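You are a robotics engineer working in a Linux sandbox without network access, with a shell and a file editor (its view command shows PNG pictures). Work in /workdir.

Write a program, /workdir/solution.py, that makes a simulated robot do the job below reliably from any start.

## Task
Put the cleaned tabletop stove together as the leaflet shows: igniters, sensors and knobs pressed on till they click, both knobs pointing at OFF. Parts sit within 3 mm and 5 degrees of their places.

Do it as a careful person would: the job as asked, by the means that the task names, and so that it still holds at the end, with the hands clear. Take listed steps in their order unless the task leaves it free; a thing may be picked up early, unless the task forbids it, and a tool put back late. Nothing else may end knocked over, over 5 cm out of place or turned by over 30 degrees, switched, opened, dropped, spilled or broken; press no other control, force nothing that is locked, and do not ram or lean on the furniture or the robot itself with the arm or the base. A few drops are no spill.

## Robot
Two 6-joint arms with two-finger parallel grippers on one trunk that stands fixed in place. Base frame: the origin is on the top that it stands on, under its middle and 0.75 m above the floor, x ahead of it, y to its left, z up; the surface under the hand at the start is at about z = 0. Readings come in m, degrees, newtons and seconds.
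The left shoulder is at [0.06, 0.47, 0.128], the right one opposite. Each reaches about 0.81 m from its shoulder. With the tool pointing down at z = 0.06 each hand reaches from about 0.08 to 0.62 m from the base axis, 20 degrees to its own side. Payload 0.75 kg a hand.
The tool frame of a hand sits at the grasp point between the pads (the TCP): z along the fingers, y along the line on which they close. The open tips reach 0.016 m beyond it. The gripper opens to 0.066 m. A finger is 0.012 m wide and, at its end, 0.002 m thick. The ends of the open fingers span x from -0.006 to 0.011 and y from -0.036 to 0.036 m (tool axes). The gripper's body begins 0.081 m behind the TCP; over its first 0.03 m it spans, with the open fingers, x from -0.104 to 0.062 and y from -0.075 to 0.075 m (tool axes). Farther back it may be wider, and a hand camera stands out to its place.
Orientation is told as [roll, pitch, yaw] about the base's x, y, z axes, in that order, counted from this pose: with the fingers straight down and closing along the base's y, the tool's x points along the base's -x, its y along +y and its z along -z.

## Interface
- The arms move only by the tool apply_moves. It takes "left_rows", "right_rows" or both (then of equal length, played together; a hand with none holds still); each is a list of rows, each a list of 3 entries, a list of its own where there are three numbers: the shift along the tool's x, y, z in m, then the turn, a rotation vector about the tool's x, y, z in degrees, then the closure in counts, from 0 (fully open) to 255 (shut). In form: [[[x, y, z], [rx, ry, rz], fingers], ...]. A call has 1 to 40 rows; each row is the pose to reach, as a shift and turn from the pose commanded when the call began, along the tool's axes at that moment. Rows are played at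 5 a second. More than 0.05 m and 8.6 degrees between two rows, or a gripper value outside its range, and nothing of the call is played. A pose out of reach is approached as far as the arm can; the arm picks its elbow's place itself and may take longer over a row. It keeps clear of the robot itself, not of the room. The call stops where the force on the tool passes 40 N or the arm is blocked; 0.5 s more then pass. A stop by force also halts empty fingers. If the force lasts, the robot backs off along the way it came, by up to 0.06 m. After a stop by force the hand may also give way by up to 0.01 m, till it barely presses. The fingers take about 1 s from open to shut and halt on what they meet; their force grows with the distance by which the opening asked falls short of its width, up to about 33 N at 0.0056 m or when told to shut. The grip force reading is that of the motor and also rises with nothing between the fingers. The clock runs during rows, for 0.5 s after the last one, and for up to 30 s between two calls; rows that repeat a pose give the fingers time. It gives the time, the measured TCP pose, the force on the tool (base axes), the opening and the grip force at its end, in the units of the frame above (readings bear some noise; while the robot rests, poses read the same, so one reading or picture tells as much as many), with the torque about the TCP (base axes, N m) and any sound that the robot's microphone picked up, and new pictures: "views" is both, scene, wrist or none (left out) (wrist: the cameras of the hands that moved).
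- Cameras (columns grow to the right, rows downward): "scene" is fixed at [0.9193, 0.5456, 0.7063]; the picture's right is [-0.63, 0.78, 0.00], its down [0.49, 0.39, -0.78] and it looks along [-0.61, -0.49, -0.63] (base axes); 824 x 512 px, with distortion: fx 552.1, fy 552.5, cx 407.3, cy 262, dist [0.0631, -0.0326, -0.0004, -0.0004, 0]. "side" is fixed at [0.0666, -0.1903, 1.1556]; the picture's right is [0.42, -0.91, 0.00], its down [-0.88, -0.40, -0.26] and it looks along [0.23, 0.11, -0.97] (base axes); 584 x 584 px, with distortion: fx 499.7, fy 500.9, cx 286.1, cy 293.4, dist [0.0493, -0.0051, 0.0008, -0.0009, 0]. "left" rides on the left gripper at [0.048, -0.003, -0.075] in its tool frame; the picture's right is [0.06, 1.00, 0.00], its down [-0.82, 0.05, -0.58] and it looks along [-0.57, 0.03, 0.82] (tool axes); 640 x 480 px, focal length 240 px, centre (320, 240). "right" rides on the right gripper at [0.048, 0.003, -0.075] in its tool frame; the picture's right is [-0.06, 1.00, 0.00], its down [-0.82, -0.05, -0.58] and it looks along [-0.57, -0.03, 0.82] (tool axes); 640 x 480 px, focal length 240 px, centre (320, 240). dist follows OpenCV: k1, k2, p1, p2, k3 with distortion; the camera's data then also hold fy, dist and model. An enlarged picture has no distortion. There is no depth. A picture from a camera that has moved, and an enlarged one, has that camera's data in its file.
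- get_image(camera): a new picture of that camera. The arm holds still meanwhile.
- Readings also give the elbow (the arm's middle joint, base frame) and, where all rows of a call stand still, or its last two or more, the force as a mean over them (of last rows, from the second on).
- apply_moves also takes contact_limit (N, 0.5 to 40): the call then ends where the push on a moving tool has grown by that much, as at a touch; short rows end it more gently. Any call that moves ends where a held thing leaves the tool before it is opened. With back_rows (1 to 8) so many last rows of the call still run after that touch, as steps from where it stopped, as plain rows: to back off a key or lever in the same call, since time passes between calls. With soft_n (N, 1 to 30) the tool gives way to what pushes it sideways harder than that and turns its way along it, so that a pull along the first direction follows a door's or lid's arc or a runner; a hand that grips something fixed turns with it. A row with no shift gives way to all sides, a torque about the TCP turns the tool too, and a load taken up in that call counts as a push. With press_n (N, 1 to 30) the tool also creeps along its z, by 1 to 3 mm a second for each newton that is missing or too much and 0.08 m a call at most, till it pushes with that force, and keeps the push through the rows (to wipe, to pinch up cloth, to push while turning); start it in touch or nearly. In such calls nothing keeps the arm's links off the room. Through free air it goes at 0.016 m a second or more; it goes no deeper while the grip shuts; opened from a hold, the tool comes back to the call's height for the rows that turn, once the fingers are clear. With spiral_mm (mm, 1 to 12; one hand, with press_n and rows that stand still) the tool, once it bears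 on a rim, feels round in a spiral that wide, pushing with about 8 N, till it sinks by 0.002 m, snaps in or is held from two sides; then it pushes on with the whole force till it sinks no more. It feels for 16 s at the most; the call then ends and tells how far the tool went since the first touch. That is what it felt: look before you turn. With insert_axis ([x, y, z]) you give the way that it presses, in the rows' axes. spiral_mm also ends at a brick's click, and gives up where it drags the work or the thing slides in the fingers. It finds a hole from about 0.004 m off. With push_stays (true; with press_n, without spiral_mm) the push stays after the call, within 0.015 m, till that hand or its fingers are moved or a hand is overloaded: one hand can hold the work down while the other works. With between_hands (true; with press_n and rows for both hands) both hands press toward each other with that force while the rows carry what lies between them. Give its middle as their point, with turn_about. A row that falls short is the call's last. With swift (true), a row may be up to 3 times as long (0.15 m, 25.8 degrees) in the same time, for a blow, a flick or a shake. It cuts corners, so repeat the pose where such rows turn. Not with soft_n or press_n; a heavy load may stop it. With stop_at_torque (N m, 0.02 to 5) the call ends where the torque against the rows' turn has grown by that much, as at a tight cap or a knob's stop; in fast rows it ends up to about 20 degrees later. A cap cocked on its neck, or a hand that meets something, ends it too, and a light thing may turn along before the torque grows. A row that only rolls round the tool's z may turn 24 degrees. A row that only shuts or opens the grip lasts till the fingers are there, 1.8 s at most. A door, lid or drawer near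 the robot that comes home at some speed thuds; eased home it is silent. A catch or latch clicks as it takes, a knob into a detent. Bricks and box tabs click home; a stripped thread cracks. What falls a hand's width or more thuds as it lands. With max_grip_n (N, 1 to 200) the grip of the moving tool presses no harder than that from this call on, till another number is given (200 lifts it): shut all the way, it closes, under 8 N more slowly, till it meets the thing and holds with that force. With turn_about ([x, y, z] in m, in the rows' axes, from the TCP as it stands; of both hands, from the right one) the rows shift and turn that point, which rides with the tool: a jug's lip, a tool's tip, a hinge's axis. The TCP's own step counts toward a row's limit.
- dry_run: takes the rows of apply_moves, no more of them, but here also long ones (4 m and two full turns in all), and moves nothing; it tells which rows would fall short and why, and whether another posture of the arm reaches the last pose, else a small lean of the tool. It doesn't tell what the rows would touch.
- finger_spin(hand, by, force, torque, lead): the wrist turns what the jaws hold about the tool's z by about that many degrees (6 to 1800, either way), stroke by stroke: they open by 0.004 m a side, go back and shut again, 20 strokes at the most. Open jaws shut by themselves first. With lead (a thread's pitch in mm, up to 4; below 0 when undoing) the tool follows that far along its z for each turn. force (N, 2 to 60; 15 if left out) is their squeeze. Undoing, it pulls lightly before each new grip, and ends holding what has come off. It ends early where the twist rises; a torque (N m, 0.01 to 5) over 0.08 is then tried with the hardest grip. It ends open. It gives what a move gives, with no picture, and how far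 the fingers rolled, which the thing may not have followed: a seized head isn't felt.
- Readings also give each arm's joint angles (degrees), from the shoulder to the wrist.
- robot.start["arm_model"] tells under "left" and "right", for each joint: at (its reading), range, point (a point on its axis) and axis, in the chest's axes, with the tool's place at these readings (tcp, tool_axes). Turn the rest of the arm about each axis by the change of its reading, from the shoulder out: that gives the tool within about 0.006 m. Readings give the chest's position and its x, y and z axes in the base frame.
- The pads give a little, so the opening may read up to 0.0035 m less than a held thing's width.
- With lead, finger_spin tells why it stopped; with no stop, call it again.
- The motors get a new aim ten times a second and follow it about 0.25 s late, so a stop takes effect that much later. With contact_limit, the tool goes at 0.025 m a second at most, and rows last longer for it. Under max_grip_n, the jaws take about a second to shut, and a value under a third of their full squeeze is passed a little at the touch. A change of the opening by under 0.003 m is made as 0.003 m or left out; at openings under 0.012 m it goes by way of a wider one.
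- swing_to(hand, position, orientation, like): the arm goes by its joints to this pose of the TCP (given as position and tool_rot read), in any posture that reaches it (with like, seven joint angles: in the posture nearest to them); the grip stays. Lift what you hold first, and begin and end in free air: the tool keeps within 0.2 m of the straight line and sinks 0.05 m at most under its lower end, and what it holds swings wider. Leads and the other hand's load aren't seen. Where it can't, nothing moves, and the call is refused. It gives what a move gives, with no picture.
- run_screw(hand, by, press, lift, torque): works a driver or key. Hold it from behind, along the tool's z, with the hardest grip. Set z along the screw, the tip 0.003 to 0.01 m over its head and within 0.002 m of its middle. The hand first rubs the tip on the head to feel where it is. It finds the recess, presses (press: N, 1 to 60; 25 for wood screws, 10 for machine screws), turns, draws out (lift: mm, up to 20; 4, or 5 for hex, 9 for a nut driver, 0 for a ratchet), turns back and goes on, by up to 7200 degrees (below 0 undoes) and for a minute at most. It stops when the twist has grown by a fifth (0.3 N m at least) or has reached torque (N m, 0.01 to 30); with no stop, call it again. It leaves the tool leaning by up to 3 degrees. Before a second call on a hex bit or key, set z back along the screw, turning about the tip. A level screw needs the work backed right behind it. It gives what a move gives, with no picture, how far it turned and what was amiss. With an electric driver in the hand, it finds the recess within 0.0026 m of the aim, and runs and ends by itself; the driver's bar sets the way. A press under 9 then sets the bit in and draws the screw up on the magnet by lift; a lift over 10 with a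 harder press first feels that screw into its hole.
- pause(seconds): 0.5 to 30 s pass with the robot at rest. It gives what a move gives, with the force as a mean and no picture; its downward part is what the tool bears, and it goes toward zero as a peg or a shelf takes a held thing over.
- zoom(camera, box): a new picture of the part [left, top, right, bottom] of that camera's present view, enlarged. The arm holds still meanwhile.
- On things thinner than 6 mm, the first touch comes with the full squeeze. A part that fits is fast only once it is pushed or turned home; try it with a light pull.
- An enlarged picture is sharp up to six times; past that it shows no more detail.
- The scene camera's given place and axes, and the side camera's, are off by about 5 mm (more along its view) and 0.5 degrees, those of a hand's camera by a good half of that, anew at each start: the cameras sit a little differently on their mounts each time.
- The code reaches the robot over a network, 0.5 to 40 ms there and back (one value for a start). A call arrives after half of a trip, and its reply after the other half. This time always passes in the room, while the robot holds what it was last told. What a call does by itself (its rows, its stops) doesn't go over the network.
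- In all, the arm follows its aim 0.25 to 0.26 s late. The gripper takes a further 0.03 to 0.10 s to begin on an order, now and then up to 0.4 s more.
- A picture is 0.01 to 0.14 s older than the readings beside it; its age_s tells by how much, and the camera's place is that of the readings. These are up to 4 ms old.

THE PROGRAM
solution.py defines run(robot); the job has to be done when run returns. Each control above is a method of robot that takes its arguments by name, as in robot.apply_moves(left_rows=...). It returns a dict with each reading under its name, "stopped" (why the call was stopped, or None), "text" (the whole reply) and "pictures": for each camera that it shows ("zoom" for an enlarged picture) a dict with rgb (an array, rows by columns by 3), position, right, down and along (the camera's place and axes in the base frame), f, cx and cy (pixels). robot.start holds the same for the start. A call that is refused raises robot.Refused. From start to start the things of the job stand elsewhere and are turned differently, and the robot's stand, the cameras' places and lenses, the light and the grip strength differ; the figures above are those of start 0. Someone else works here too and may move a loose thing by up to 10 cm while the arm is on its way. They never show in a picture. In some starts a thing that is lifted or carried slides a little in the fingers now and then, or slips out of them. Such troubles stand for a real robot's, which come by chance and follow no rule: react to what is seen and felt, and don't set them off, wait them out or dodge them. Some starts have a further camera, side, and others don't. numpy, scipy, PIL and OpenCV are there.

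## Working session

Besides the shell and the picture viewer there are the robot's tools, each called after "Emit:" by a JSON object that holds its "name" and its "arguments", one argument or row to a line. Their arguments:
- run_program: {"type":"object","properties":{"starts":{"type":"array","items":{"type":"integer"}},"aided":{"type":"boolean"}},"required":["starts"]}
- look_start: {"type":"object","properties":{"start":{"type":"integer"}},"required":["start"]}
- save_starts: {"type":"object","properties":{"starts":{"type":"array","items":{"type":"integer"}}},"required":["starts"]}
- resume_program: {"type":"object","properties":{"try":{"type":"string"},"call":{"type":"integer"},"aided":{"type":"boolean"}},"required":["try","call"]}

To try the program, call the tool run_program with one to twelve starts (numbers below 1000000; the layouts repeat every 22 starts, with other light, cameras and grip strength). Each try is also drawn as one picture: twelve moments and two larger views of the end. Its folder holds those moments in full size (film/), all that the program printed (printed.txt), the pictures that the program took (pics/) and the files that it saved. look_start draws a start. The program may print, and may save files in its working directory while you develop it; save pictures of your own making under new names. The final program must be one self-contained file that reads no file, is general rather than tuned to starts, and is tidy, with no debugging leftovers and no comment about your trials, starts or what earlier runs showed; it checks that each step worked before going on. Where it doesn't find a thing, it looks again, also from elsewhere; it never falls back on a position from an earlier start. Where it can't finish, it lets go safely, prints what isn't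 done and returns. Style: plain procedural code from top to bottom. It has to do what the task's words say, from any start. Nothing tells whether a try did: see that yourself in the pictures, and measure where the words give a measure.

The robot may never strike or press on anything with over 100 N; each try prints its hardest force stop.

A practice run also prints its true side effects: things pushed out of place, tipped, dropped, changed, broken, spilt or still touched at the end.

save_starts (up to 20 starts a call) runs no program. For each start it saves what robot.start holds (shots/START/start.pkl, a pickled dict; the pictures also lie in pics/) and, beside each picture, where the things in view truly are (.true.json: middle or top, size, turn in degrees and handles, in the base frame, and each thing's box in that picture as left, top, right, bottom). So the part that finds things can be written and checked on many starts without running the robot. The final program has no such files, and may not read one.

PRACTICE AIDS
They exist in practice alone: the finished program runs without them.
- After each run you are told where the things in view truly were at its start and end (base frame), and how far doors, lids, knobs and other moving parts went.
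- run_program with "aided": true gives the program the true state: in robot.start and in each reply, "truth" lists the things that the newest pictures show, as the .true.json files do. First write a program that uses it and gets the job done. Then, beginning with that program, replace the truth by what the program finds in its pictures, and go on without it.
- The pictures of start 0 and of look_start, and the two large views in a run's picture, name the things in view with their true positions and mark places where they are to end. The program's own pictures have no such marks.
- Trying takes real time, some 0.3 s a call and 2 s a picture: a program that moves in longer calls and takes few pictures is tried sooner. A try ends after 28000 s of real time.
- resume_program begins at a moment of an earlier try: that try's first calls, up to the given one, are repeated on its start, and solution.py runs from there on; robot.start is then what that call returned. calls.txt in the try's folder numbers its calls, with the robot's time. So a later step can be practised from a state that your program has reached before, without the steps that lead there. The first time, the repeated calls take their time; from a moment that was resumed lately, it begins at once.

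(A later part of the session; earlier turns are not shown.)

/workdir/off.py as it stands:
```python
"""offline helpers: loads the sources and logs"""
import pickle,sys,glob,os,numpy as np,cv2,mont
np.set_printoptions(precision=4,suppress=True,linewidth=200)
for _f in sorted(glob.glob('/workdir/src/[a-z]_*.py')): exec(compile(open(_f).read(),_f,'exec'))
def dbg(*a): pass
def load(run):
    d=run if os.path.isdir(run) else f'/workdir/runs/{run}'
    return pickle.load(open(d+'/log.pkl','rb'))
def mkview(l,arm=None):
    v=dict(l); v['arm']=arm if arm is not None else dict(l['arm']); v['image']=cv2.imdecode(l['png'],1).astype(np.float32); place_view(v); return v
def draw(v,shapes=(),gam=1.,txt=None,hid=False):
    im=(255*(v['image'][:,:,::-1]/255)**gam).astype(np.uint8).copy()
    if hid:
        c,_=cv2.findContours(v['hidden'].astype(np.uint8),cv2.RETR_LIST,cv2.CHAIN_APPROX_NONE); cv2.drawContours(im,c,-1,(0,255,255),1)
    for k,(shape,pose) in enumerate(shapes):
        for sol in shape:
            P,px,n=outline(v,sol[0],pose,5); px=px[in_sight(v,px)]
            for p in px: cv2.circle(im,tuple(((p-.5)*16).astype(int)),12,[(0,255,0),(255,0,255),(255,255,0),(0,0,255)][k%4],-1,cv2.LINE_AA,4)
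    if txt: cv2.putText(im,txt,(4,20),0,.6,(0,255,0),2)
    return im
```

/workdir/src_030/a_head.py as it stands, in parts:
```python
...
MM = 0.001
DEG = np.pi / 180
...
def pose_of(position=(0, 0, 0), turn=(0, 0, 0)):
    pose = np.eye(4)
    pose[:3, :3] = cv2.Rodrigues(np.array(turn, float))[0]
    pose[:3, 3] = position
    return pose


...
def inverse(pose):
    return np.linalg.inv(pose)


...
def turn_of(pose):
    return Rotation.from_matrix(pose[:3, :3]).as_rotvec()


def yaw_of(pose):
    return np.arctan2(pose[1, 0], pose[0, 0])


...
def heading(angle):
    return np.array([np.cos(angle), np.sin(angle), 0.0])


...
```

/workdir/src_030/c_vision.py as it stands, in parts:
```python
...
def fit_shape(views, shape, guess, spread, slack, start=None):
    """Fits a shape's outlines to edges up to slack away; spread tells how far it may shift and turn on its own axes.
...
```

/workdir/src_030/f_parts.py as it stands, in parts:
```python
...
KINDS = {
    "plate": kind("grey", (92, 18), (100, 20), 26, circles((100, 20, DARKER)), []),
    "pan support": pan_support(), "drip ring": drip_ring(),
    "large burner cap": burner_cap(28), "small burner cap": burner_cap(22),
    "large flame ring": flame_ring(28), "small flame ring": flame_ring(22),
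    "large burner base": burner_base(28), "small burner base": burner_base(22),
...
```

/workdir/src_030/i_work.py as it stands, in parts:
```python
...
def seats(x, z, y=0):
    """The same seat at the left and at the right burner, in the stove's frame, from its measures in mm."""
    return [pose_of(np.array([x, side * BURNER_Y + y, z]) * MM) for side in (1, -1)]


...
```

```bash
cd /workdir; for s in 8 40 63 116; do echo "-- $s"; awk '/=aside= pan|== pan/{f=1} /== bezel/{f=0} f' runs/032_start$s/dbg.txt | grep -v -E "sink" | cut -c1-170; done; python3 - <<'E'
import pickle
L=pickle.load(open('runs/032_start116/log.pkl','rb'))
print(L['views'][-1]['truth'][:3])
E
```

```text
-- 8
410 == pan support left 6.0 pitch 30 [ 0.296  0.14  -0.001]
421 lowered 4 [ 0.2  0.1 -0.8] [ 0.217  0.052 -0.173]
422 gap 0.0053 0.0054 33.4
424 in hand 83 0.45 0.25 [0. 0. 0.] [0. 0. 0.] 0.0053
424 TROUBLE pan support it has shifted in the fingers
430 lowered 4 [ 0.5  1.8 -2. ] [ 1.  -0.7 -0.4]
442 rests [ 5.1  5.7 -0.5] 1.8 -1.6
452 closely pan support [84, 85, 86] [0.301 0.147 0.03 ] 0.106 0.63 [ 0.3    0.145 -0.001] 0
458 closely pan support [87, 88, 89] [0.3   0.145 0.004] 0.02 0.62 [ 0.3    0.145 -0.001] 1
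458 == pan support left 6.0 pitch 30 [ 0.3    0.146 -0.002]
467 lowered 4 [-0.7 -0.1 -0.8] [ 0.239 -0.083  0.132]
468 gap 0.0055 0.0054 32.9
470 in hand 92 0.84 0.84 [ 0. -1.  0.] [-0.191 -0.024  0.026] 0.0055
470 shoulder back 0.037397806325113775 [-0.2 -1.2  6.4 -0.8 -5.8  1.8]
472 lowered 2 [0.4 1.8 0.8] [ 1.1  0.  -0.3]
481 rests [4.9 2.7 0. ] 0.1 -2.5
485 check 93 0.53 [1.  0.2 0.4] [-0.3 -0.1 -2.2]
485 == pan support right 0.0 pitch 0 [ 0.276 -0.458 -0.001]
496 lowered 4 [-0.632  0.025  0.364] [-0.029 -0.05   0.101]
497 gap 0.0055 0.0054 33.2
499 in hand 96 0.86 0.87 [-0.071  0.446  0.136] [ 0.021 -0.328  0.02 ] 0.0055
504 lowered 5 [ 0.518  0.02  -0.055] [-0.461 -0.266  0.187]
510 rests [-0.684 -0.687  0.227] 0.1 -0.9
514 check 97 0.84 [-0.283 -0.464 -0.598] [-0.137  0.041  0.186]
-- 40
376 == pan support left 6.5 pitch 30 [ 0.3    0.146 -0.   ]
387 lowered 4 [ 0.262 -0.231 -0.476] [0.2 2.2 0.3]
388 gap 0.0055 0.0054 30.8
391 in hand 75 0.63 0.69 [ 0.161 -0.272  0.46 ] [-0.1 -5.  -0.2] 0.0055
391 shoulder back 0.038857633287486384 [  1.2  -4.1  14.   -5.9 -12.6   6.4]
395 lowered 4 [ 2.1  1.3 -0.5] [ 0.9 -0.5  0.5]
406 rests [ 4.4  2.7 -0.5] 2.4 -3.6
410 check 76 0.51 [ 0.8 -0.3 -0. ] [-0.6  0.2 -1.5]
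410 == pan support right 0.0 pitch 0 [ 0.262 -0.448  0.   ]
421 lowered 4 [-0.158  0.266  0.297] [ 0.316 -0.042  0.336]
422 gap 0.0055 0.0054 30.5
424 in hand 79 0.81 0.82 [-0.046 -0.023  0.141] [-0.024 -0.407 -0.508] 0.0055
428 lowered 4 [ 0.9  0.4 -0.8] [-0.23  -0.157 -0.027]
435 rests [ 1.2  0.2 -0.5] 8.6 -1.3
439 check 80 0.85 [0.338 0.229 0.174] [-0.216 -0.018  0.233]
-- 63
372 == pan support left 6.3 pitch 30 [ 0.297  0.141 -0.   ]
383 lowered 4 [-0.042 -0.035  0.237] [ 0.141 -0.124  0.013]
384 gap 0.0054 0.0054 32.8
386 in hand 75 0.79 0.84 [-0.5 -1.   0.4] [-0.5 -4.5 -0. ] 0.0054
386 shoulder back 0.031719237334345576 [  0.9  -3.5  12.3  -6.1 -11.5   6.7]
389 lowered 3 [ 0.5  0.8 -0.6] [ 0.9 -0.4  0. ]
398 rests [ 5.1  3.2 -1.4] 1.7 -2.9
402 check 76 0.67 [ 1.4  1.1 -0.4] [0.62  0.264 0.453]
402 == pan support right 0.0 pitch 0 [ 0.263 -0.452 -0.   ]
413 lowered 4 [ 0.398  0.422 -0.302] [ 0.079 -0.031  0.326]
414 gap 0.0054 0.0054 33.0
416 in hand 79 0.86 0.87 [-0.2  0.8  0.2] [ 0.222 -0.232 -0.122] 0.0054
422 lowered 6 [ 0.027 -0.207 -0.419] [-0.364 -0.3   -0.031]
429 rests [1.  0.2 0.1] 0.7 -1.9
433 check 80 0.8 [ 0.113 -0.517  0.157] [-0.486  0.476  0.481]
-- 116
488 == pan support left 5.9 pitch 30 [ 0.281  0.136 -0.   ]
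499 lowered 4 [ 0.   0.4 -1.3] [ 0.192 -0.036  0.108]
500 gap 0.0056 0.0054 32.8
502 in hand 107 0.68 0.7 [-0.8 -0.4  0.2] [-0.25   0.218 -0.231] 0.0056
502 shoulder back 0.03745092385304752 [-0.2 -1.4  6.6 -0.7 -5.4  2.2]
505 lowered 3 [2.8 0.8 0.3] [ 0.9 -0.4  0.5]
515 rests [ 5.1  3.3 -0.6] -0.7 -1.4
519 check 108 0.54 [2.4 1.4 0. ] [-0.197 -0.182 -0.477]
521 check 109 0.66 [ 2.6  1.  -0.2] [ 0.183 -0.206 -0.429]
525 lowered 4 [ 1.4  2.1 -1.4] [ 4.2 -2.2  1.5]
526 gap 0.0056 0.0054 33.1
528 in hand 110 0.68 0.72 [-1.   2.8  0.6] [ 1.6  0.4 -0.4] 0.0056
532 lowered 4 [ 0.4  2.5 -1.1] [ 2.3 -1.   0.8]
539 rests [ 4.4  4.8 -3.2] 0.9 -3.0
543 check 111 0.6 [1.8 0.6 0.1] [-0.9 -1.3 -0.6]
543 == pan support right 0.0 pitch 0 [ 0.27  -0.455  0.   ]
554 lowered 4 [0.314 0.271 0.483] [-0.185  0.091 -0.155]
555 gap 0.0056 0.0054 33.5
557 in hand 114 0.7 0.71 [-0.132  0.596 -0.154] [ 0.458 -0.398  0.163] 0.0056
561 lowered 4 [-0.   0.1 -0.8] [-0.7  0.  -0. ]
568 rests [-0.169 -0.29   0.055] 8.4 -2.3
572 check 115 0.79 [-0.234 -0.536  0.37 ] [-0.542  0.021  0.164]
[{'name': 'drip ring', 'centre': [0.429, -0.063, 0.066], 'size': [0.132, 0.132, 0.015], 'yaw': -69.0, 'tilt': 0, 'foot_top_z': [0.058, 0.073]}, {'name': 'large burner base', 'centre': [0.428, -0.063, 0.077], 'size': [0.056, 0.056, 0.028], 'yaw': -20.0, 'tilt': 0, 'foot_top_z': [0.063, 0.091]}, {'name': 'large flame ring', 'centre': [0.429, -0.064, 0.093], 'size': [0.056, 0.056, 0.016], 'yaw': -44.0, 'tilt': 0, 'foot_top_z': [0.085, 0.101]}]
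```

```bash
cd /workdir && for s in 032_start63 032_start40 031_start41 031_start37; do echo "-- $s"; awk '/== pan/{n++} n==1' runs/$s/dbg.txt | cut -c1-120; done; python3 - <<'E'
import pickle,numpy as np
np.set_printoptions(precision=1,suppress=True)
L=pickle.load(open('runs/032_start63/log.pkl','rb'))
for m in L['moves']:
    if 385<=m['call']<=399: print(m['call'],np.degrees(m['joints']),np.degrees(m['aim']-m['joints']))
E
```

```text
-- 032_start63
372 == pan support left 6.3 pitch 30 [ 0.297  0.141 -0.   ]
383 lowered 4 [-0.042 -0.035  0.237] [ 0.141 -0.124  0.013]
384 gap 0.0054 0.0054 32.8
386 in hand 75 0.79 0.84 [-0.5 -1.   0.4] [-0.5 -4.5 -0. ] 0.0054
386 shoulder back 0.031719237334345576 [  0.9  -3.5  12.3  -6.1 -11.5   6.7]
389 lowered 3 [ 0.5  0.8 -0.6] [ 0.9 -0.4  0. ]
390   sink [ 2.   0.4 14.8] -3.2
391   sink [ 1.7  1.  12. ] -2.7
392   sink [1.9 1.6 9. ] -3.1
393   sink [2.1 1.6 7.7] -1.6
394   sink [2.2 1.4 5.5] -2.0
395   sink [2.7 1.7 3.3] -0.3
396   sink [3.9 1.3 2.9] 0.3
397   sink [4.8 1.8 0.9] 1.1
398   sink [ 5.1  3.2 -1.4] 1.7
398 rests [ 5.1  3.2 -1.4] 1.7 -2.9
402 check 76 0.67 [ 1.4  1.1 -0.4] [0.62  0.264 0.453]
-- 032_start40
376 == pan support left 6.5 pitch 30 [ 0.3    0.146 -0.   ]
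387 lowered 4 [ 0.262 -0.231 -0.476] [0.2 2.2 0.3]
388 gap 0.0055 0.0054 30.8
391 in hand 75 0.63 0.69 [ 0.161 -0.272  0.46 ] [-0.1 -5.  -0.2] 0.0055
391 shoulder back 0.038857633287486384 [  1.2  -4.1  14.   -5.9 -12.6   6.4]
395 lowered 4 [ 2.1  1.3 -0.5] [ 0.9 -0.5  0.5]
396   sink [ 2.2  0.9 14. ] -1.7
397   sink [ 1.8  2.  10.5] -2.6
398   sink [ 1.7  1.9 10.5] -2.4
399   sink [2.  1.7 9.3] -1.0
400   sink [2.  1.9 4.5] -1.9
401   sink [2.5 1.4 3.9] -2.6
402   sink [2.4 1.4 3.8] -0.5
403   sink [2.9 1.7 3.2] -0.5
404   sink [3.9 1.3 2.5] 0.1
405   sink [4.4 2.1 1.1] 0.0
406   sink [ 4.4  2.7 -0.5] 2.4
406 rests [ 4.4  2.7 -0.5] 2.4 -3.6
410 check 76 0.51 [ 0.8 -0.3 -0. ] [-0.6  0.2 -1.5]
-- 031_start41
419 == pan support right 3.8 pitch 23 [ 0.221  0.119 -0.001]
430 lowered 4 [ 0.276 -0.18   0.492] [-0.115 -0.458 -0.056]
431 gap 0.0054 0.0054 31.2
434 in hand 83 0.77 0.79 [ 0.372 -0.221 -0.418] [-0.193 -0.094 -0.141] 0.0054
439 lowered 5 [-0.9  0.8  0.8] [0.8 1.1 0.3]
440   sink [-0.8  0.5 17.2] -1.3
441   sink [-0.8  0.5 16.9] -2.8
442   sink [-0.8  0.6 16.1] -1.1
443   sink [-1.6  0.1  9.8] -3.1
444   sink [-1.5  1.   9. ] -1.4
445   sink [-1.7  1.2  5. ] -0.4
446   sink [-1.5  1.8  3.1] 1.2
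447   sink [-1.6  2.5  2. ] 0.3
448   sink [-1.5  3.2  1.1] 2.9
449   sink [-2.9  2.6 -1.9] 8.0
449 rests [-2.9  2.6 -1.9] 8.0 -1.3
453 check 84 0.74 [-0.1  1.   0.3] [ 0.172  0.388 -0.394]
-- 031_start37
408 == pan support left 1.0 pitch 8 [ 0.297  0.241 -0.001]
419 lowered 4 [-0.4  0.  -2.4] [ 0.008  0.108 -0.041]
420 gap 0.0056 0.0054 30.2
422 in hand 85 0.71 0.78 [-1.3 -0.3  0.3] [-0.2 -5.4  0. ] 0.0056
422 shoulder back 0.03035850433606277 [ -1.8  -4.7  13.1   5.  -11.9  -3.3]
425 lowered 3 [-1.1 -0.8 -1.9] [0.032 0.632 0.161]
426   sink [-0.8 -1.4 14.6] -2.9
427   sink [-0.9 -1.6 13.3] -1.5
428   sink [-0.8 -1.7 11.8] -1.8
429   sink [-1.2 -1.1  7.5] -1.8
430   sink [-1.5 -1.5  4.2] -1.9
431   sink [-1.6 -1.2  2.1] -2.7
432   sink [-2.1 -1.6  2. ] -2.9
433   sink [-2.4 -2.2  1.1] -1.8
434   sink [-1.5 -3.   0.6] 0.2
435   sink [-1.4 -3.3  0.2] 0.2
435 rests [-1.4 -3.3  0.2] 0.2 -1.5
439 check 86 0.69 [-0.  -1.3 -0.2] [-0.566  0.558  0.363]
385 [ -44.7   35.3   51.7  -24.3   70.5 -137.4] [ 7.1  1.2 19.5  1.6 22.9 94.5]
387 [ -43.8   32.4   64.5  -30.    58.9 -130.7] [ -0.9   1.  -13.3   5.2  11.6  -6.6]
388 [ -44.2   32.3   65.   -29.7   57.7 -130.6] [ 0.5 -2.4 -1.1 -0.9  1.1  0.2]
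389 [ -44.1   32.4   65.3  -29.7   57.4 -130.3] [-0.1 -2.5 -0.6 -0.4 -0.1  0.2]
390 [ -44.3   32.3   65.8  -29.3   56.5 -130.5] [-0.1 -2.4 -0.7 -0.4  0.3 -0. ]
391 [ -44.3   32.3   66.3  -29.3   56.  -130.2] [-0.1 -2.4 -0.8 -0.4  0.2 -0.5]
392 [ -44.5   32.3   66.8  -28.8   55.5 -130.1] [ 0.1 -2.3 -1.  -0.6  0.4 -0.1]
393 [ -44.6   32.2   67.   -28.5   55.1 -129.9] [ 0.1 -2.1 -0.8 -0.8  0.3  0.1]
394 [ -44.7   32.2   67.5  -28.4   54.4 -129.6] [ 0.  -1.8 -0.9 -0.4  0.4 -0.1]
395 [ -44.9   32.2   67.8  -28.    54.  -130. ] [ 0.  -1.7 -0.7 -0.5  0.2  0.5]
396 [ -44.9   32.2   67.9  -27.9   53.6 -129.8] [-0.  -1.5 -0.5 -0.5  0.1  0.6]
397 [ -44.8   32.2   68.4  -28.1   53.  -129.8] [-0.2 -1.4 -0.7  0.1  0.4  0.1]
398 [ -44.8   32.1   68.8  -27.7   52.8 -130.1] [-0.2 -1.3 -0.9 -0.2  0.3  0.5]
399 [ -44.9   32.2   68.7  -27.6   52.9 -130.2] [-0.2 -0.9 -0.5 -0.1  0.3  0.7]
```

```bash
cd /workdir && cat > tmp/creep.py <<'E'
import pickle,numpy as np,glob,sys,re
from collections import defaultdict
np.set_printoptions(precision=2,suppress=True,linewidth=200)
R=defaultdict(list)
for run in sorted(sum((glob.glob('runs/'+p) for p in sys.argv[1:]),[])):
    L=pickle.load(open(run+'/log.pkl','rb')); M={m['call']:m for m in L['moves']}
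    cur=None; seq=[]
    for c,t in L['notes']:
        m=re.match(r'(==|=aside=) (.*) (left|right) [\d.]+ pitch (-?\d+)',t)
        if m: cur=(m[2],m[3],int(m[4])) if m[1]=='==' else None
        v=lambda t:np.array([float(x) for x in re.search(r'\[(.*?)\]',t)[1].split()])
        if t.startswith('  sink'): seq.append((c,v(t)))
        if t.startswith('rests'):
            if cur and len(seq)>2 and v(t)[2]<5.5:
                a,b=M[seq[0][0]],M[seq[-1][0]]
                R[cur].append((np.degrees(b['joints'][3]),np.degrees(b['joints'][3]-a['joints'][3]),np.hypot(*seq[0][1][:2]),np.hypot(*seq[-1][1][:2]),len(seq)))
            seq=[]
for k in sorted(R):
    a=np.array(R[k]); print(k,len(a),'|q3| %.0f creep %.2f max %.2f  xy0 %.1f xy1 %.1f max %.1f steps %.0f'%(np.abs(a[:,0]).mean(),np.abs(a[:,1]).mean(),np.abs(a[:,1]).max(),a[:,2].mean(),a[:,3].mean(),a[:,3].max(),a[:,4].mean()))
E
python3 tmp/creep.py '027_*' '031_*' '032_*'
```

```text
('bezel', 'left', -16) 1 |q3| 8 creep 0.01 max 0.01  xy0 0.3 xy1 0.2 max 0.2 steps 5
('bezel', 'left', 0) 3 |q3| 2 creep 0.04 max 0.07  xy0 0.8 xy1 0.4 max 0.5 steps 5
('bezel', 'left', 8) 1 |q3| 6 creep 0.17 max 0.17  xy0 0.2 xy1 0.7 max 0.7 steps 5
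('bezel', 'left', 16) 1 |q3| 10 creep 0.00 max 0.00  xy0 0.5 xy1 0.7 max 0.7 steps 5
('bezel', 'right', -16) 1 |q3| 3 creep 0.19 max 0.19  xy0 1.5 xy1 0.5 max 0.5 steps 6
('bezel', 'right', -8) 4 |q3| 5 creep 0.11 max 0.22  xy0 0.4 xy1 0.6 max 0.8 steps 5
('bezel', 'right', 0) 13 |q3| 2 creep 0.05 max 0.14  xy0 0.6 xy1 0.4 max 1.3 steps 5
('bezel', 'right', 8) 4 |q3| 5 creep 0.09 max 0.12  xy0 1.0 xy1 0.7 max 1.2 steps 5
('drip ring', 'left', -23) 9 |q3| 7 creep 0.08 max 0.19  xy0 1.0 xy1 1.0 max 2.0 steps 4
('drip ring', 'left', -16) 1 |q3| 7 creep 0.19 max 0.19  xy0 0.7 xy1 1.3 max 1.3 steps 3
('drip ring', 'left', -8) 4 |q3| 3 creep 0.05 max 0.11  xy0 0.6 xy1 0.7 max 1.0 steps 4
('drip ring', 'left', 0) 2 |q3| 1 creep 0.02 max 0.03  xy0 0.6 xy1 0.6 max 0.8 steps 4
('drip ring', 'right', 0) 16 |q3| 2 creep 0.08 max 0.69  xy0 0.7 xy1 0.7 max 1.4 steps 4
('flame sensor', 'right', -16) 6 |q3| 2 creep 0.05 max 0.09  xy0 0.9 xy1 0.7 max 1.5 steps 5
('flame sensor', 'right', -8) 1 |q3| 1 creep 0.18 max 0.18  xy0 0.8 xy1 0.5 max 0.5 steps 5
('flame sensor', 'right', 0) 25 |q3| 2 creep 0.05 max 0.12  xy0 0.7 xy1 0.5 max 1.1 steps 5
('igniter', 'left', -16) 1 |q3| 0 creep 0.00 max 0.00  xy0 0.3 xy1 0.5 max 0.5 steps 5
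('igniter', 'left', -8) 4 |q3| 1 creep 0.06 max 0.08  xy0 1.3 xy1 0.3 max 0.6 steps 5
('igniter', 'left', 0) 1 |q3| 2 creep 0.04 max 0.04  xy0 0.5 xy1 0.2 max 0.2 steps 3
('igniter', 'right', -30) 1 |q3| 8 creep 0.15 max 0.15  xy0 0.5 xy1 0.1 max 0.1 steps 4
('igniter', 'right', -8) 8 |q3| 7 creep 0.08 max 0.17  xy0 0.7 xy1 0.7 max 1.5 steps 4
('igniter', 'right', 0) 9 |q3| 3 creep 0.06 max 0.12  xy0 0.6 xy1 0.5 max 1.1 steps 4
('igniter', 'right', 8) 8 |q3| 7 creep 0.07 max 0.24  xy0 0.5 xy1 0.6 max 1.3 steps 5
('knob', 'left', 0) 5 |q3| 2 creep 0.03 max 0.06  xy0 0.7 xy1 0.5 max 0.7 steps 6
('knob', 'right', -8) 4 |q3| 6 creep 0.05 max 0.09  xy0 0.3 xy1 0.6 max 0.8 steps 6
('knob', 'right', 0) 19 |q3| 2 creep 0.06 max 0.18  xy0 0.5 xy1 0.7 max 1.4 steps 6
('large burner base', 'left', -36) 2 |q3| 19 creep 0.22 max 0.24  xy0 1.6 xy1 0.7 max 1.0 steps 8
('large burner base', 'left', -30) 8 |q3| 14 creep 0.08 max 0.24  xy0 0.7 xy1 0.7 max 1.8 steps 9
('large burner base', 'left', -16) 6 |q3| 11 creep 0.15 max 0.31  xy0 0.8 xy1 0.6 max 0.9 steps 7
('large burner cap', 'left', -36) 2 |q3| 3 creep 0.43 max 0.68  xy0 0.7 xy1 1.7 max 2.2 steps 4
('large burner cap', 'left', -30) 4 |q3| 6 creep 0.09 max 0.26  xy0 0.6 xy1 1.2 max 2.5 steps 4
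('large burner cap', 'left', -23) 1 |q3| 3 creep 0.19 max 0.19  xy0 0.3 xy1 1.7 max 1.7 steps 4
('large burner cap', 'left', -16) 3 |q3| 2 creep 0.09 max 0.12  xy0 0.5 xy1 1.0 max 1.4 steps 4
('large burner cap', 'left', 16) 3 |q3| 12 creep 0.14 max 0.18  xy0 0.8 xy1 0.8 max 1.4 steps 3
('large flame ring', 'left', -36) 7 |q3| 20 creep 0.16 max 0.43  xy0 1.0 xy1 1.0 max 1.6 steps 6
('large flame ring', 'left', -30) 3 |q3| 15 creep 0.04 max 0.08  xy0 0.7 xy1 0.9 max 1.1 steps 3
('large flame ring', 'left', -16) 5 |q3| 10 creep 0.06 max 0.11  xy0 0.7 xy1 1.1 max 1.3 steps 4
('pan support', 'left', 8) 5 |q3| 7 creep 0.10 max 0.27  xy0 1.1 xy1 1.5 max 3.6 steps 7
('pan support', 'left', 23) 1 |q3| 14 creep 0.07 max 0.07  xy0 0.8 xy1 2.7 max 2.7 steps 7
('pan support', 'left', 30) 6 |q3| 23 creep 0.84 max 1.62  xy0 2.1 xy1 6.2 max 7.6 steps 10
('pan support', 'right', -8) 5 |q3| 3 creep 0.07 max 0.13  xy0 1.0 xy1 1.0 max 2.7 steps 7
('pan support', 'right', 0) 10 |q3| 2 creep 0.06 max 0.18  xy0 0.6 xy1 0.8 max 1.5 steps 7
('pan support', 'right', 23) 3 |q3| 18 creep 0.66 max 0.80  xy0 1.6 xy1 4.2 max 4.5 steps 10
('small burner base', 'right', 0) 3 |q3| 3 creep 0.07 max 0.15  xy0 0.5 xy1 0.6 max 0.9 steps 7
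('small burner base', 'right', 8) 11 |q3| 4 creep 0.04 max 0.16  xy0 0.5 xy1 0.4 max 1.7 steps 7
('small burner base', 'right', 16) 2 |q3| 8 creep 0.02 max 0.02  xy0 0.3 xy1 0.5 max 0.8 steps 6
('small burner cap', 'right', 0) 16 |q3| 2 creep 0.30 max 2.47  xy0 0.8 xy1 1.1 max 3.2 steps 4
('small flame ring', 'right', 0) 19 |q3| 2 creep 0.20 max 1.29  xy0 0.8 xy1 1.1 max 3.8 steps 4
```

```bash
cd /workdir && cat > tmp/ck.py <<'E'
import sys; sys.path.insert(0,'/workdir')
exec(open('/workdir/off.py').read())
ims=[]
for run,i in(('032_start8',93),('032_start40',76),('032_start116',108),('032_start8',83)):
    L=load(run); l=L['views'][i]; v=mkview(l); part=KINDS['pan support']
    if l['caller']=='sits_right':
        place=l['stove']@seats(0,0)[0]
        pose,share=fit_shape([v],part['shape'],place,[2*MM,2*MM,.3*MM,.3*DEG,.3*DEG,4*DEG],4*MM)
    else: pose,share=v['hand']@l['arm']['in_hand'],0
    ims.append(draw(v,[(part['shape'],pose)],txt='%s %d %.2f'%(run,i,share),hid=True))
cv2.imwrite('tmp/a.png',np.vstack([np.hstack(ims[:2]),np.hstack(ims[2:])]))
E
python3 tmp/ck.py
```

```text
(no output)
```

View /workdir/tmp/a.png

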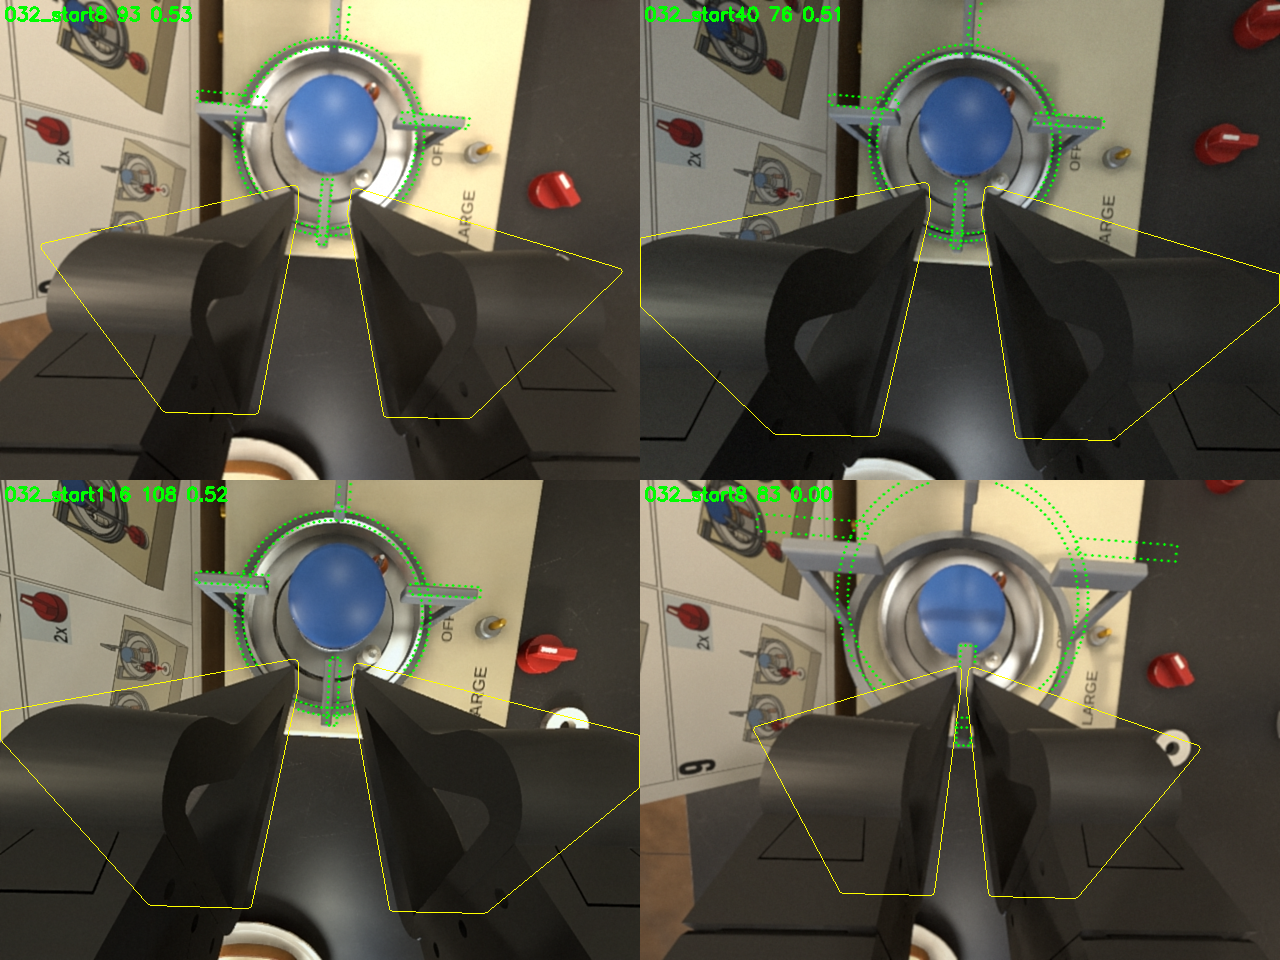

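```bash
cd /workdir && cat > tmp/ck2.py <<'E'
import sys,re; sys.path.insert(0,'/workdir')
exec(open('/workdir/off.py').read())
np.set_printoptions(precision=1)
part=KINDS['pan support']
for run in sorted(sum((glob.glob('runs/'+p) for p in sys.argv[1:]),[])):
    L=load(run)
    for i,l in enumerate(L['views']):
        if l['caller']!='sits_right' or l['tag']!='pan support': continue
        v=mkview(l)
        place=min((l['stove']@s for s in seats(0,0)),key=lambda p:np.linalg.norm(p[:2,3]-v['hand'][:2,3]))
        p0,s0=fit_shape([v],part['shape'],place,[2*MM,2*MM,.3*MM,.3*DEG,.3*DEG,4*DEG],4*MM)
        fits=[fit_shape([v],part['shape'],pose_of(np.array([x,y,z])*MM)@place,[2*MM,2*MM,2*MM,.5*DEG,.5*DEG,2*DEG],2.5*MM) for x in(-3,0,3) for y in(-3,0,3) for z in(-3,0,3)]
        p1,s1=max(fits,key=lambda f:f[1])
        tr=[t for t in (L['views'][-1]['truth'] or []) if t['name']=='pan support' and abs(t['centre'][1]-place[1,3])<.02]
        print(run[5:],i,l['arm']['name'],'q3 %.0f'%(l['joints'][3]/DEG),'old %.2f'%s0,(p0-place)[:3,3]/MM,'new %.2f'%s1,(p1-place)[:3,3]/MM,turn_of(inverse(place)@p1)/DEG,tr and tr[0]['centre'][:2],flush=True)
E
(python3 tmp/ck2.py '032_*' '031_*' > tmp/o1.txt &  python3 tmp/ck2.py '027_*' > tmp/o2.txt; wait); cat tmp/o1.txt tmp/o2.txt
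```

```text
031_start37 86 left q3 7 old 0.71 [-0.  -1.4 -0.2] new 0.73 [-1.2 -2.8 -0.8] [-0.6  0.5  0.2] [0.427, 0.034]
031_start37 90 right q3 0 old 0.65 [ 1.7 -0.6  0.3] new 0.66 [ 1.6 -0.7  0.5] [-0.3  0.6 -0.2] [0.429, -0.148]
031_start40 83 right q3 -6 old 0.74 [-0.7  1.  -0.1] new 0.75 [-0.7  1.  -0.1] [-0.6  0.2 -0.1] [0.427, -0.063]
031_start40 87 right q3 -1 old 0.79 [0.3 0.1 0.2] new 0.77 [0.4 0.1 0.3] [-0.1 -0.2 -0. ] [0.428, -0.247]
031_start41 84 right q3 -16 old 0.74 [-0.1  1.   0.3] new 0.74 [-0.2  1.   0.4] [-0.2 -0.4 -0.4] [0.428, -0.062]
031_start41 88 right q3 1 old 0.82 [-0.4 -0.6 -0. ] new 0.83 [-0.4 -0.6  0. ] [-0.1  0.   0.1] [0.428, -0.248]
032_start116 108 left q3 -20 old 0.52 [1.9 1.5 0. ] new 0.57 [2.6 1.6 0.2] [ 0.2  0.1 -0.6] [0.43, -0.062]
032_start116 109 left q3 -19 old 0.67 [ 2.5  1.  -0.1] new 0.68 [2.  0.8 0.2] [-0.1  0.6 -0.5] [0.43, -0.062]
032_start116 111 left q3 -14 old 0.57 [1.9 0.6 0.1] new 0.61 [ 2.3  1.1 -0.1] [0.2 0.1 1.3] [0.43, -0.062]
032_start116 115 right q3 -1 old 0.79 [-0.2 -0.5  0.4] new 0.81 [-0.2 -0.5  0.3] [-0.7  0.3 -0.2] [0.427, -0.248]
032_start40 76 left q3 -23 old 0.51 [ 0.8 -0.3 -0. ] new 0.77 [ 1.1  2.3 -1. ] [-0.3  0.5  0.2] [0.429, -0.061]
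032_start40 80 right q3 -1 old 0.85 [0.3 0.2 0.2] new 0.85 [0.3 0.2 0.3] [-0.2 -0.   0.2] [0.428, -0.247]
032_start63 76 left q3 -25 old 0.68 [ 1.4  1.1 -0.4] new 0.69 [ 1.4  1.  -0.6] [-0.3  0.7  0.4] [0.429, -0.063]
032_start63 80 right q3 1 old 0.80 [ 0.1 -0.5  0.2] new 0.82 [ 0.2 -0.5  0.2] [-0.7  0.7  0.2] [0.429, -0.248]
032_start8 93 left q3 -22 old 0.53 [1.  0.1 0.4] new 0.69 [ 2.1  2.2 -0.1] [-0.3  0.6  0.1] [0.429, -0.062]
032_start8 97 right q3 5 old 0.84 [-0.3 -0.5 -0.6] new 0.85 [-0.3 -0.5 -0.7] [-0.2  0.1  0.2] [0.427, -0.248]
027_start110 74 left q3 8 old 0.78 [ 0.5 -0.9 -0.3] new 0.78 [ 0.4 -1.  -0.6] [-0.1  0.4  0.5] [0.429, 0.036]
027_start110 78 right q3 -2 old 0.79 [ 0.5  0.3 -0. ] new 0.81 [0.5 0.3 0. ] [-0.1 -0.   0.4] [0.428, -0.147]
027_start111 79 left q3 5 old 0.75 [ 0.5 -1.5 -0.4] new 0.77 [ 0.6 -1.2 -0.1] [0.2 0.2 0.5] [0.428, 0.035]
027_start111 83 right q3 -5 old 0.78 [-0.3 -0.2 -0.3] new 0.77 [-0.3 -0.2 -0.4] [-0.4  0.2 -0. ] [0.427, -0.147]
027_start113 83 right q3 -16 old 0.70 [0.3 1.5 0.3] new 0.71 [0.3 1.5 0.4] [-0.5 -0.4 -1. ] [0.428, -0.061]
027_start113 87 right q3 1 old 0.86 [-0.1  0.1  0.3] new 0.88 [0.  0.1 0. ] [-0.   0.2  0.5] [0.427, -0.247]
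027_start114 74 left q3 -8 old 0.75 [ 0.3 -0.3  0. ] new 0.76 [ 0.3 -0.3  0.2] [-0.3  0.6 -0.7] [0.428, 0.036]
027_start114 78 right q3 4 old 0.78 [ 0.1 -0.5  0.4] new 0.77 [ 0.1 -0.5  0.5] [-0.1  0.1 -0.2] [0.428, -0.147]
027_start115 80 left q3 7 old 0.79 [ 0.1 -0.7 -0.4] new 0.82 [ 0.1 -0.7 -0.3] [-0.1  0.1  0.4] [0.428, 0.035]
027_start115 84 right q3 -3 old 0.86 [ 0.3  0.  -0.4] new 0.87 [ 0.3  0.  -0.5] [-0.3  0.2 -0.2] [0.428, -0.147]
027_start116 93 right q3 -18 old 0.69 [0.1 0.8 0.4] new 0.71 [0.  0.8 0.5] [-0.3 -0.7 -0.6] [0.427, -0.063]
027_start116 97 right q3 -1 old 0.73 [-0.1 -0.2  0.2] new 0.73 [-0.1 -0.1  0.2] [-0.9  0.8 -0.1] [0.428, -0.247]
027_start117 78 left q3 -13 old 0.65 [0.4 0.9 0.8] new 0.65 [0.5 1.1 1.2] [-0.3  0.3 -0.7] [0.428, -0.012]
027_start117 82 right q3 2 old 0.77 [ 0.2 -0.4 -0.4] new 0.80 [ 0.2 -0.4 -0.5] [0.  0.1 0.6] [0.428, -0.197]
```

```bash
cd /workdir && cat > tmp/ck3.py <<'E'
import sys,re; sys.path.insert(0,'/workdir')
exec(open('/workdir/off.py').read())
np.set_printoptions(precision=1)
part=KINDS['pan support']
for run in sorted(sum((glob.glob('runs/'+p) for p in sys.argv[1:]),[])):
    L=load(run)
    for i,l in enumerate(L['views']):
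        if l['caller']!='sits_right' or l['tag']!='pan support': continue
        v=mkview(l)
        place=min((l['stove']@s for s in seats(0,0)),key=lambda p:np.linalg.norm(p[:2,3]-v['hand'][:2,3]))
        sp=[2*MM,2*MM,.3*MM,.3*DEG,.3*DEG,4*DEG]; out=[]
        for sl,r in((4,3),(2.5,2.5),(2,2.5)):
            fits=[fit_shape([v],part['shape'],pose_of(o)@place,sp,sl*MM) for o in [np.zeros(3)]+[r*MM*heading(k*np.pi/3) for k in range(6)]]
            p1,s1=max(fits,key=lambda f:f[1]); out+=['| %.2f'%s1,(p1-place)[:2,3]/MM,'%.1f'%(yaw_of(inverse(place)@p1)/DEG)]
        tr=[t for t in (L['views'][-1]['truth'] or []) if t['name']=='pan support' and abs(t['centre'][1]-place[1,3])<.02]
        print(run[5:],i,*out,tr and tr[0]['centre'][:2],flush=True)
E
(python3 tmp/ck3.py '032_*' '031_*' > tmp/o1.txt &  python3 tmp/ck3.py '027_*' > tmp/o2.txt; wait); cat tmp/o1.txt tmp/o2.txt
python3 - <<'E'
import glob,re,numpy as np
from collections import defaultdict
R=defaultdict(list)
for f in glob.glob('runs/027_*/dbg.txt')+glob.glob('runs/03[12]_*/dbg.txt'):
    for t in open(f):
        m=re.search(r' == (.*) (left|right) ',t)
        if m: cur=m[1]
        m=re.search(r' check \d+ ([\d.]+) \[(.*?)\]',t)
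        if m: R[cur].append((float(m[1]),np.hypot(*[float(x) for x in m[2].split()][:2])))
for k,a in R.items(): a=np.array(a); print(k,len(a),'share',np.sort(a[:,0])[:3],'off',np.sort(a[:,1])[-4:].round(1))
E
```

```text
031_start37 86 | 0.72 [-1.2 -2.8] 0.2 | 0.72 [-1.2 -2.8] 0.2 | 0.72 [-1.2 -2.8] 0.2 [0.427, 0.034]
031_start37 90 | 0.65 [ 1.7 -0.6] -0.2 | 0.66 [ 1.7 -0.6] -0.2 | 0.66 [ 1.7 -0.6] -0.2 [0.429, -0.148]
031_start40 83 | 0.75 [-0.7  1. ] -0.1 | 0.75 [-0.7  1. ] -0.1 | 0.75 [-0.7  1. ] -0.1 [0.427, -0.063]
031_start40 87 | 0.79 [0.3 0.1] -0.0 | 0.80 [0.5 0.1] -0.0 | 0.79 [0.4 0.1] -0.1 [0.428, -0.247]
031_start41 84 | 0.74 [-0.1  1. ] -0.4 | 0.75 [-0.1  1. ] -0.4 | 0.75 [-0.1  1. ] -0.4 [0.428, -0.062]
031_start41 88 | 0.82 [-0.4 -0.6] 0.1 | 0.82 [-0.4 -0.6] 0.1 | 0.83 [-0.4 -0.6] 0.1 [0.428, -0.248]
032_start116 108 | 0.55 [2.5 1.6] -0.9 | 0.57 [2.6 1.5] -0.6 | 0.57 [2.6 1.5] -0.6 [0.43, -0.062]
032_start116 109 | 0.69 [2.5 1. ] -0.4 | 0.70 [2.2 0.8] -0.5 | 0.70 [2.2 0.8] -0.5 [0.43, -0.062]
032_start116 111 | 0.60 [2.3 1.1] 1.3 | 0.61 [2.3 1.1] 1.3 | 0.61 [2.3 1.1] 1.3 [0.43, -0.062]
032_start116 115 | 0.81 [-0.1 -0.5] -0.2 | 0.81 [-0.1 -0.5] -0.2 | 0.81 [-0.1 -0.5] -0.2 [0.427, -0.248]
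032_start40 76 | 0.77 [1.1 2.4] 0.2 | 0.76 [1.1 2.4] 0.2 | 0.76 [1.1 2.4] 0.2 [0.429, -0.061]
032_start40 80 | 0.85 [0.3 0.2] 0.2 | 0.85 [0.3 0.3] 0.0 | 0.86 [0.3 0.3] 0.0 [0.428, -0.247]
032_start63 76 | 0.68 [1.4 1.1] 0.4 | 0.70 [1.3 1.1] 0.5 | 0.70 [1.3 1.1] 0.5 [0.429, -0.063]
032_start63 80 | 0.81 [ 0.2 -0.5] 0.3 | 0.82 [ 0.2 -0.5] 0.2 | 0.82 [ 0.2 -0.5] 0.2 [0.429, -0.248]
032_start8 93 | 0.69 [2.1 2.2] 0.1 | 0.69 [2.1 2.2] 0.1 | 0.69 [2.1 2.2] 0.1 [0.429, -0.062]
032_start8 97 | 0.84 [-0.3 -0.5] 0.2 | 0.85 [-0.3 -0.5] 0.2 | 0.84 [-0.3 -0.5] 0.2 [0.427, -0.248]
027_start110 74 | 0.78 [ 0.5 -0.9] 0.5 | 0.78 [ 0.5 -0.9] 0.5 | 0.78 [ 0.5 -0.8] 0.5 [0.429, 0.036]
027_start110 78 | 0.82 [0.5 0.3] 0.4 | 0.82 [0.4 0.3] 0.4 | 0.82 [0.5 0.3] 0.4 [0.428, -0.147]
027_start111 79 | 0.76 [ 0.5 -1.4] 0.4 | 0.77 [ 0.6 -1.3] 0.5 | 0.78 [ 0.6 -1.3] 0.4 [0.428, 0.035]
027_start111 83 | 0.78 [-0.3 -0.2] -0.0 | 0.78 [-0.3 -0.2] -0.0 | 0.79 [-0.3 -0.2] -0.0 [0.427, -0.147]
027_start113 83 | 0.71 [0.3 1.5] -1.0 | 0.72 [0.3 1.5] -1.0 | 0.70 [0.3 1.5] -1.0 [0.428, -0.061]
027_start113 87 | 0.86 [-0.1  0.1] 0.5 | 0.87 [-0.1  0.1] 0.5 | 0.87 [-0.1  0.1] 0.5 [0.427, -0.247]
027_start114 74 | 0.76 [ 0.3 -0.3] -0.7 | 0.75 [ 0.3 -0.3] -0.7 | 0.76 [ 0.3 -0.3] -0.7 [0.428, 0.036]
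027_start114 78 | 0.79 [ 0.1 -0.5] -0.1 | 0.80 [ 0.1 -0.3] -0.3 | 0.79 [ 0.1 -0.2] -0.3 [0.428, -0.147]
027_start115 80 | 0.79 [ 0.1 -0.6] 0.3 | 0.79 [ 0.1 -0.6] 0.3 | 0.80 [ 0.1 -0.6] 0.3 [0.428, 0.035]
027_start115 84 | 0.87 [0.3 0. ] -0.2 | 0.87 [0.3 0. ] -0.2 | 0.87 [0.3 0. ] -0.2 [0.428, -0.147]
027_start116 93 | 0.69 [0.1 0.8] -0.5 | 0.71 [0.1 0.8] -0.5 | 0.70 [0.1 0.8] -0.5 [0.427, -0.063]
027_start116 97 | 0.78 [ 0.1 -0.1] -0.1 | 0.78 [ 0.  -0.1] -0.1 | 0.79 [ 0.  -0.1] -0.1 [0.428, -0.247]
027_start117 78 | 0.66 [0.4 0.9] -0.7 | 0.65 [0.4 0.9] -0.7 | 0.65 [0.4 0.9] -0.7 [0.428, -0.012]
027_start117 82 | 0.80 [ 0.1 -0.3] 0.5 | 0.82 [ 0.1 -0.3] 0.4 | 0.82 [ 0.1 -0.3] 0.5 [0.428, -0.197]
flame sensor 33 share [0.65 0.72 0.73] off [0.9 1.1 1.3 1.4]
igniter 32 share [0.72 0.75 0.76] off [0.9 1.1 1.7 1.8]
drip ring 32 share [0.75 0.76 0.78] off [1.  1.1 1.1 1.4]
large burner base 16 share [0.84 0.84 0.85] off [0.7 0.7 0.8 0.8]
small burner base 16 share [0.77 0.78 0.81] off [0.8 0.8 0.8 0.9]
large flame ring 16 share [0.78 0.82 0.82] off [1.1 1.1 1.3 1.7]
small flame ring 16 share [0.73 0.76 0.78] off [1.  1.2 1.2 1.5]
large burner cap 16 share [0.94 0.96 0.96] off [1.  1.1 1.2 1.6]
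small burner cap 17 share [0.82 0.85 0.88] off [1.5 1.7 2.4 2.6]
pan support 30 share [0.51 0.53 0.54] off [1.8 1.9 2.8 2.8]
bezel 28 share [0.88 0.93 0.93] off [0.8 0.8 0.9 1.2]
knob 28 share [0.86 0.86 0.86] off [1.  1.  1.4 1.4]
```

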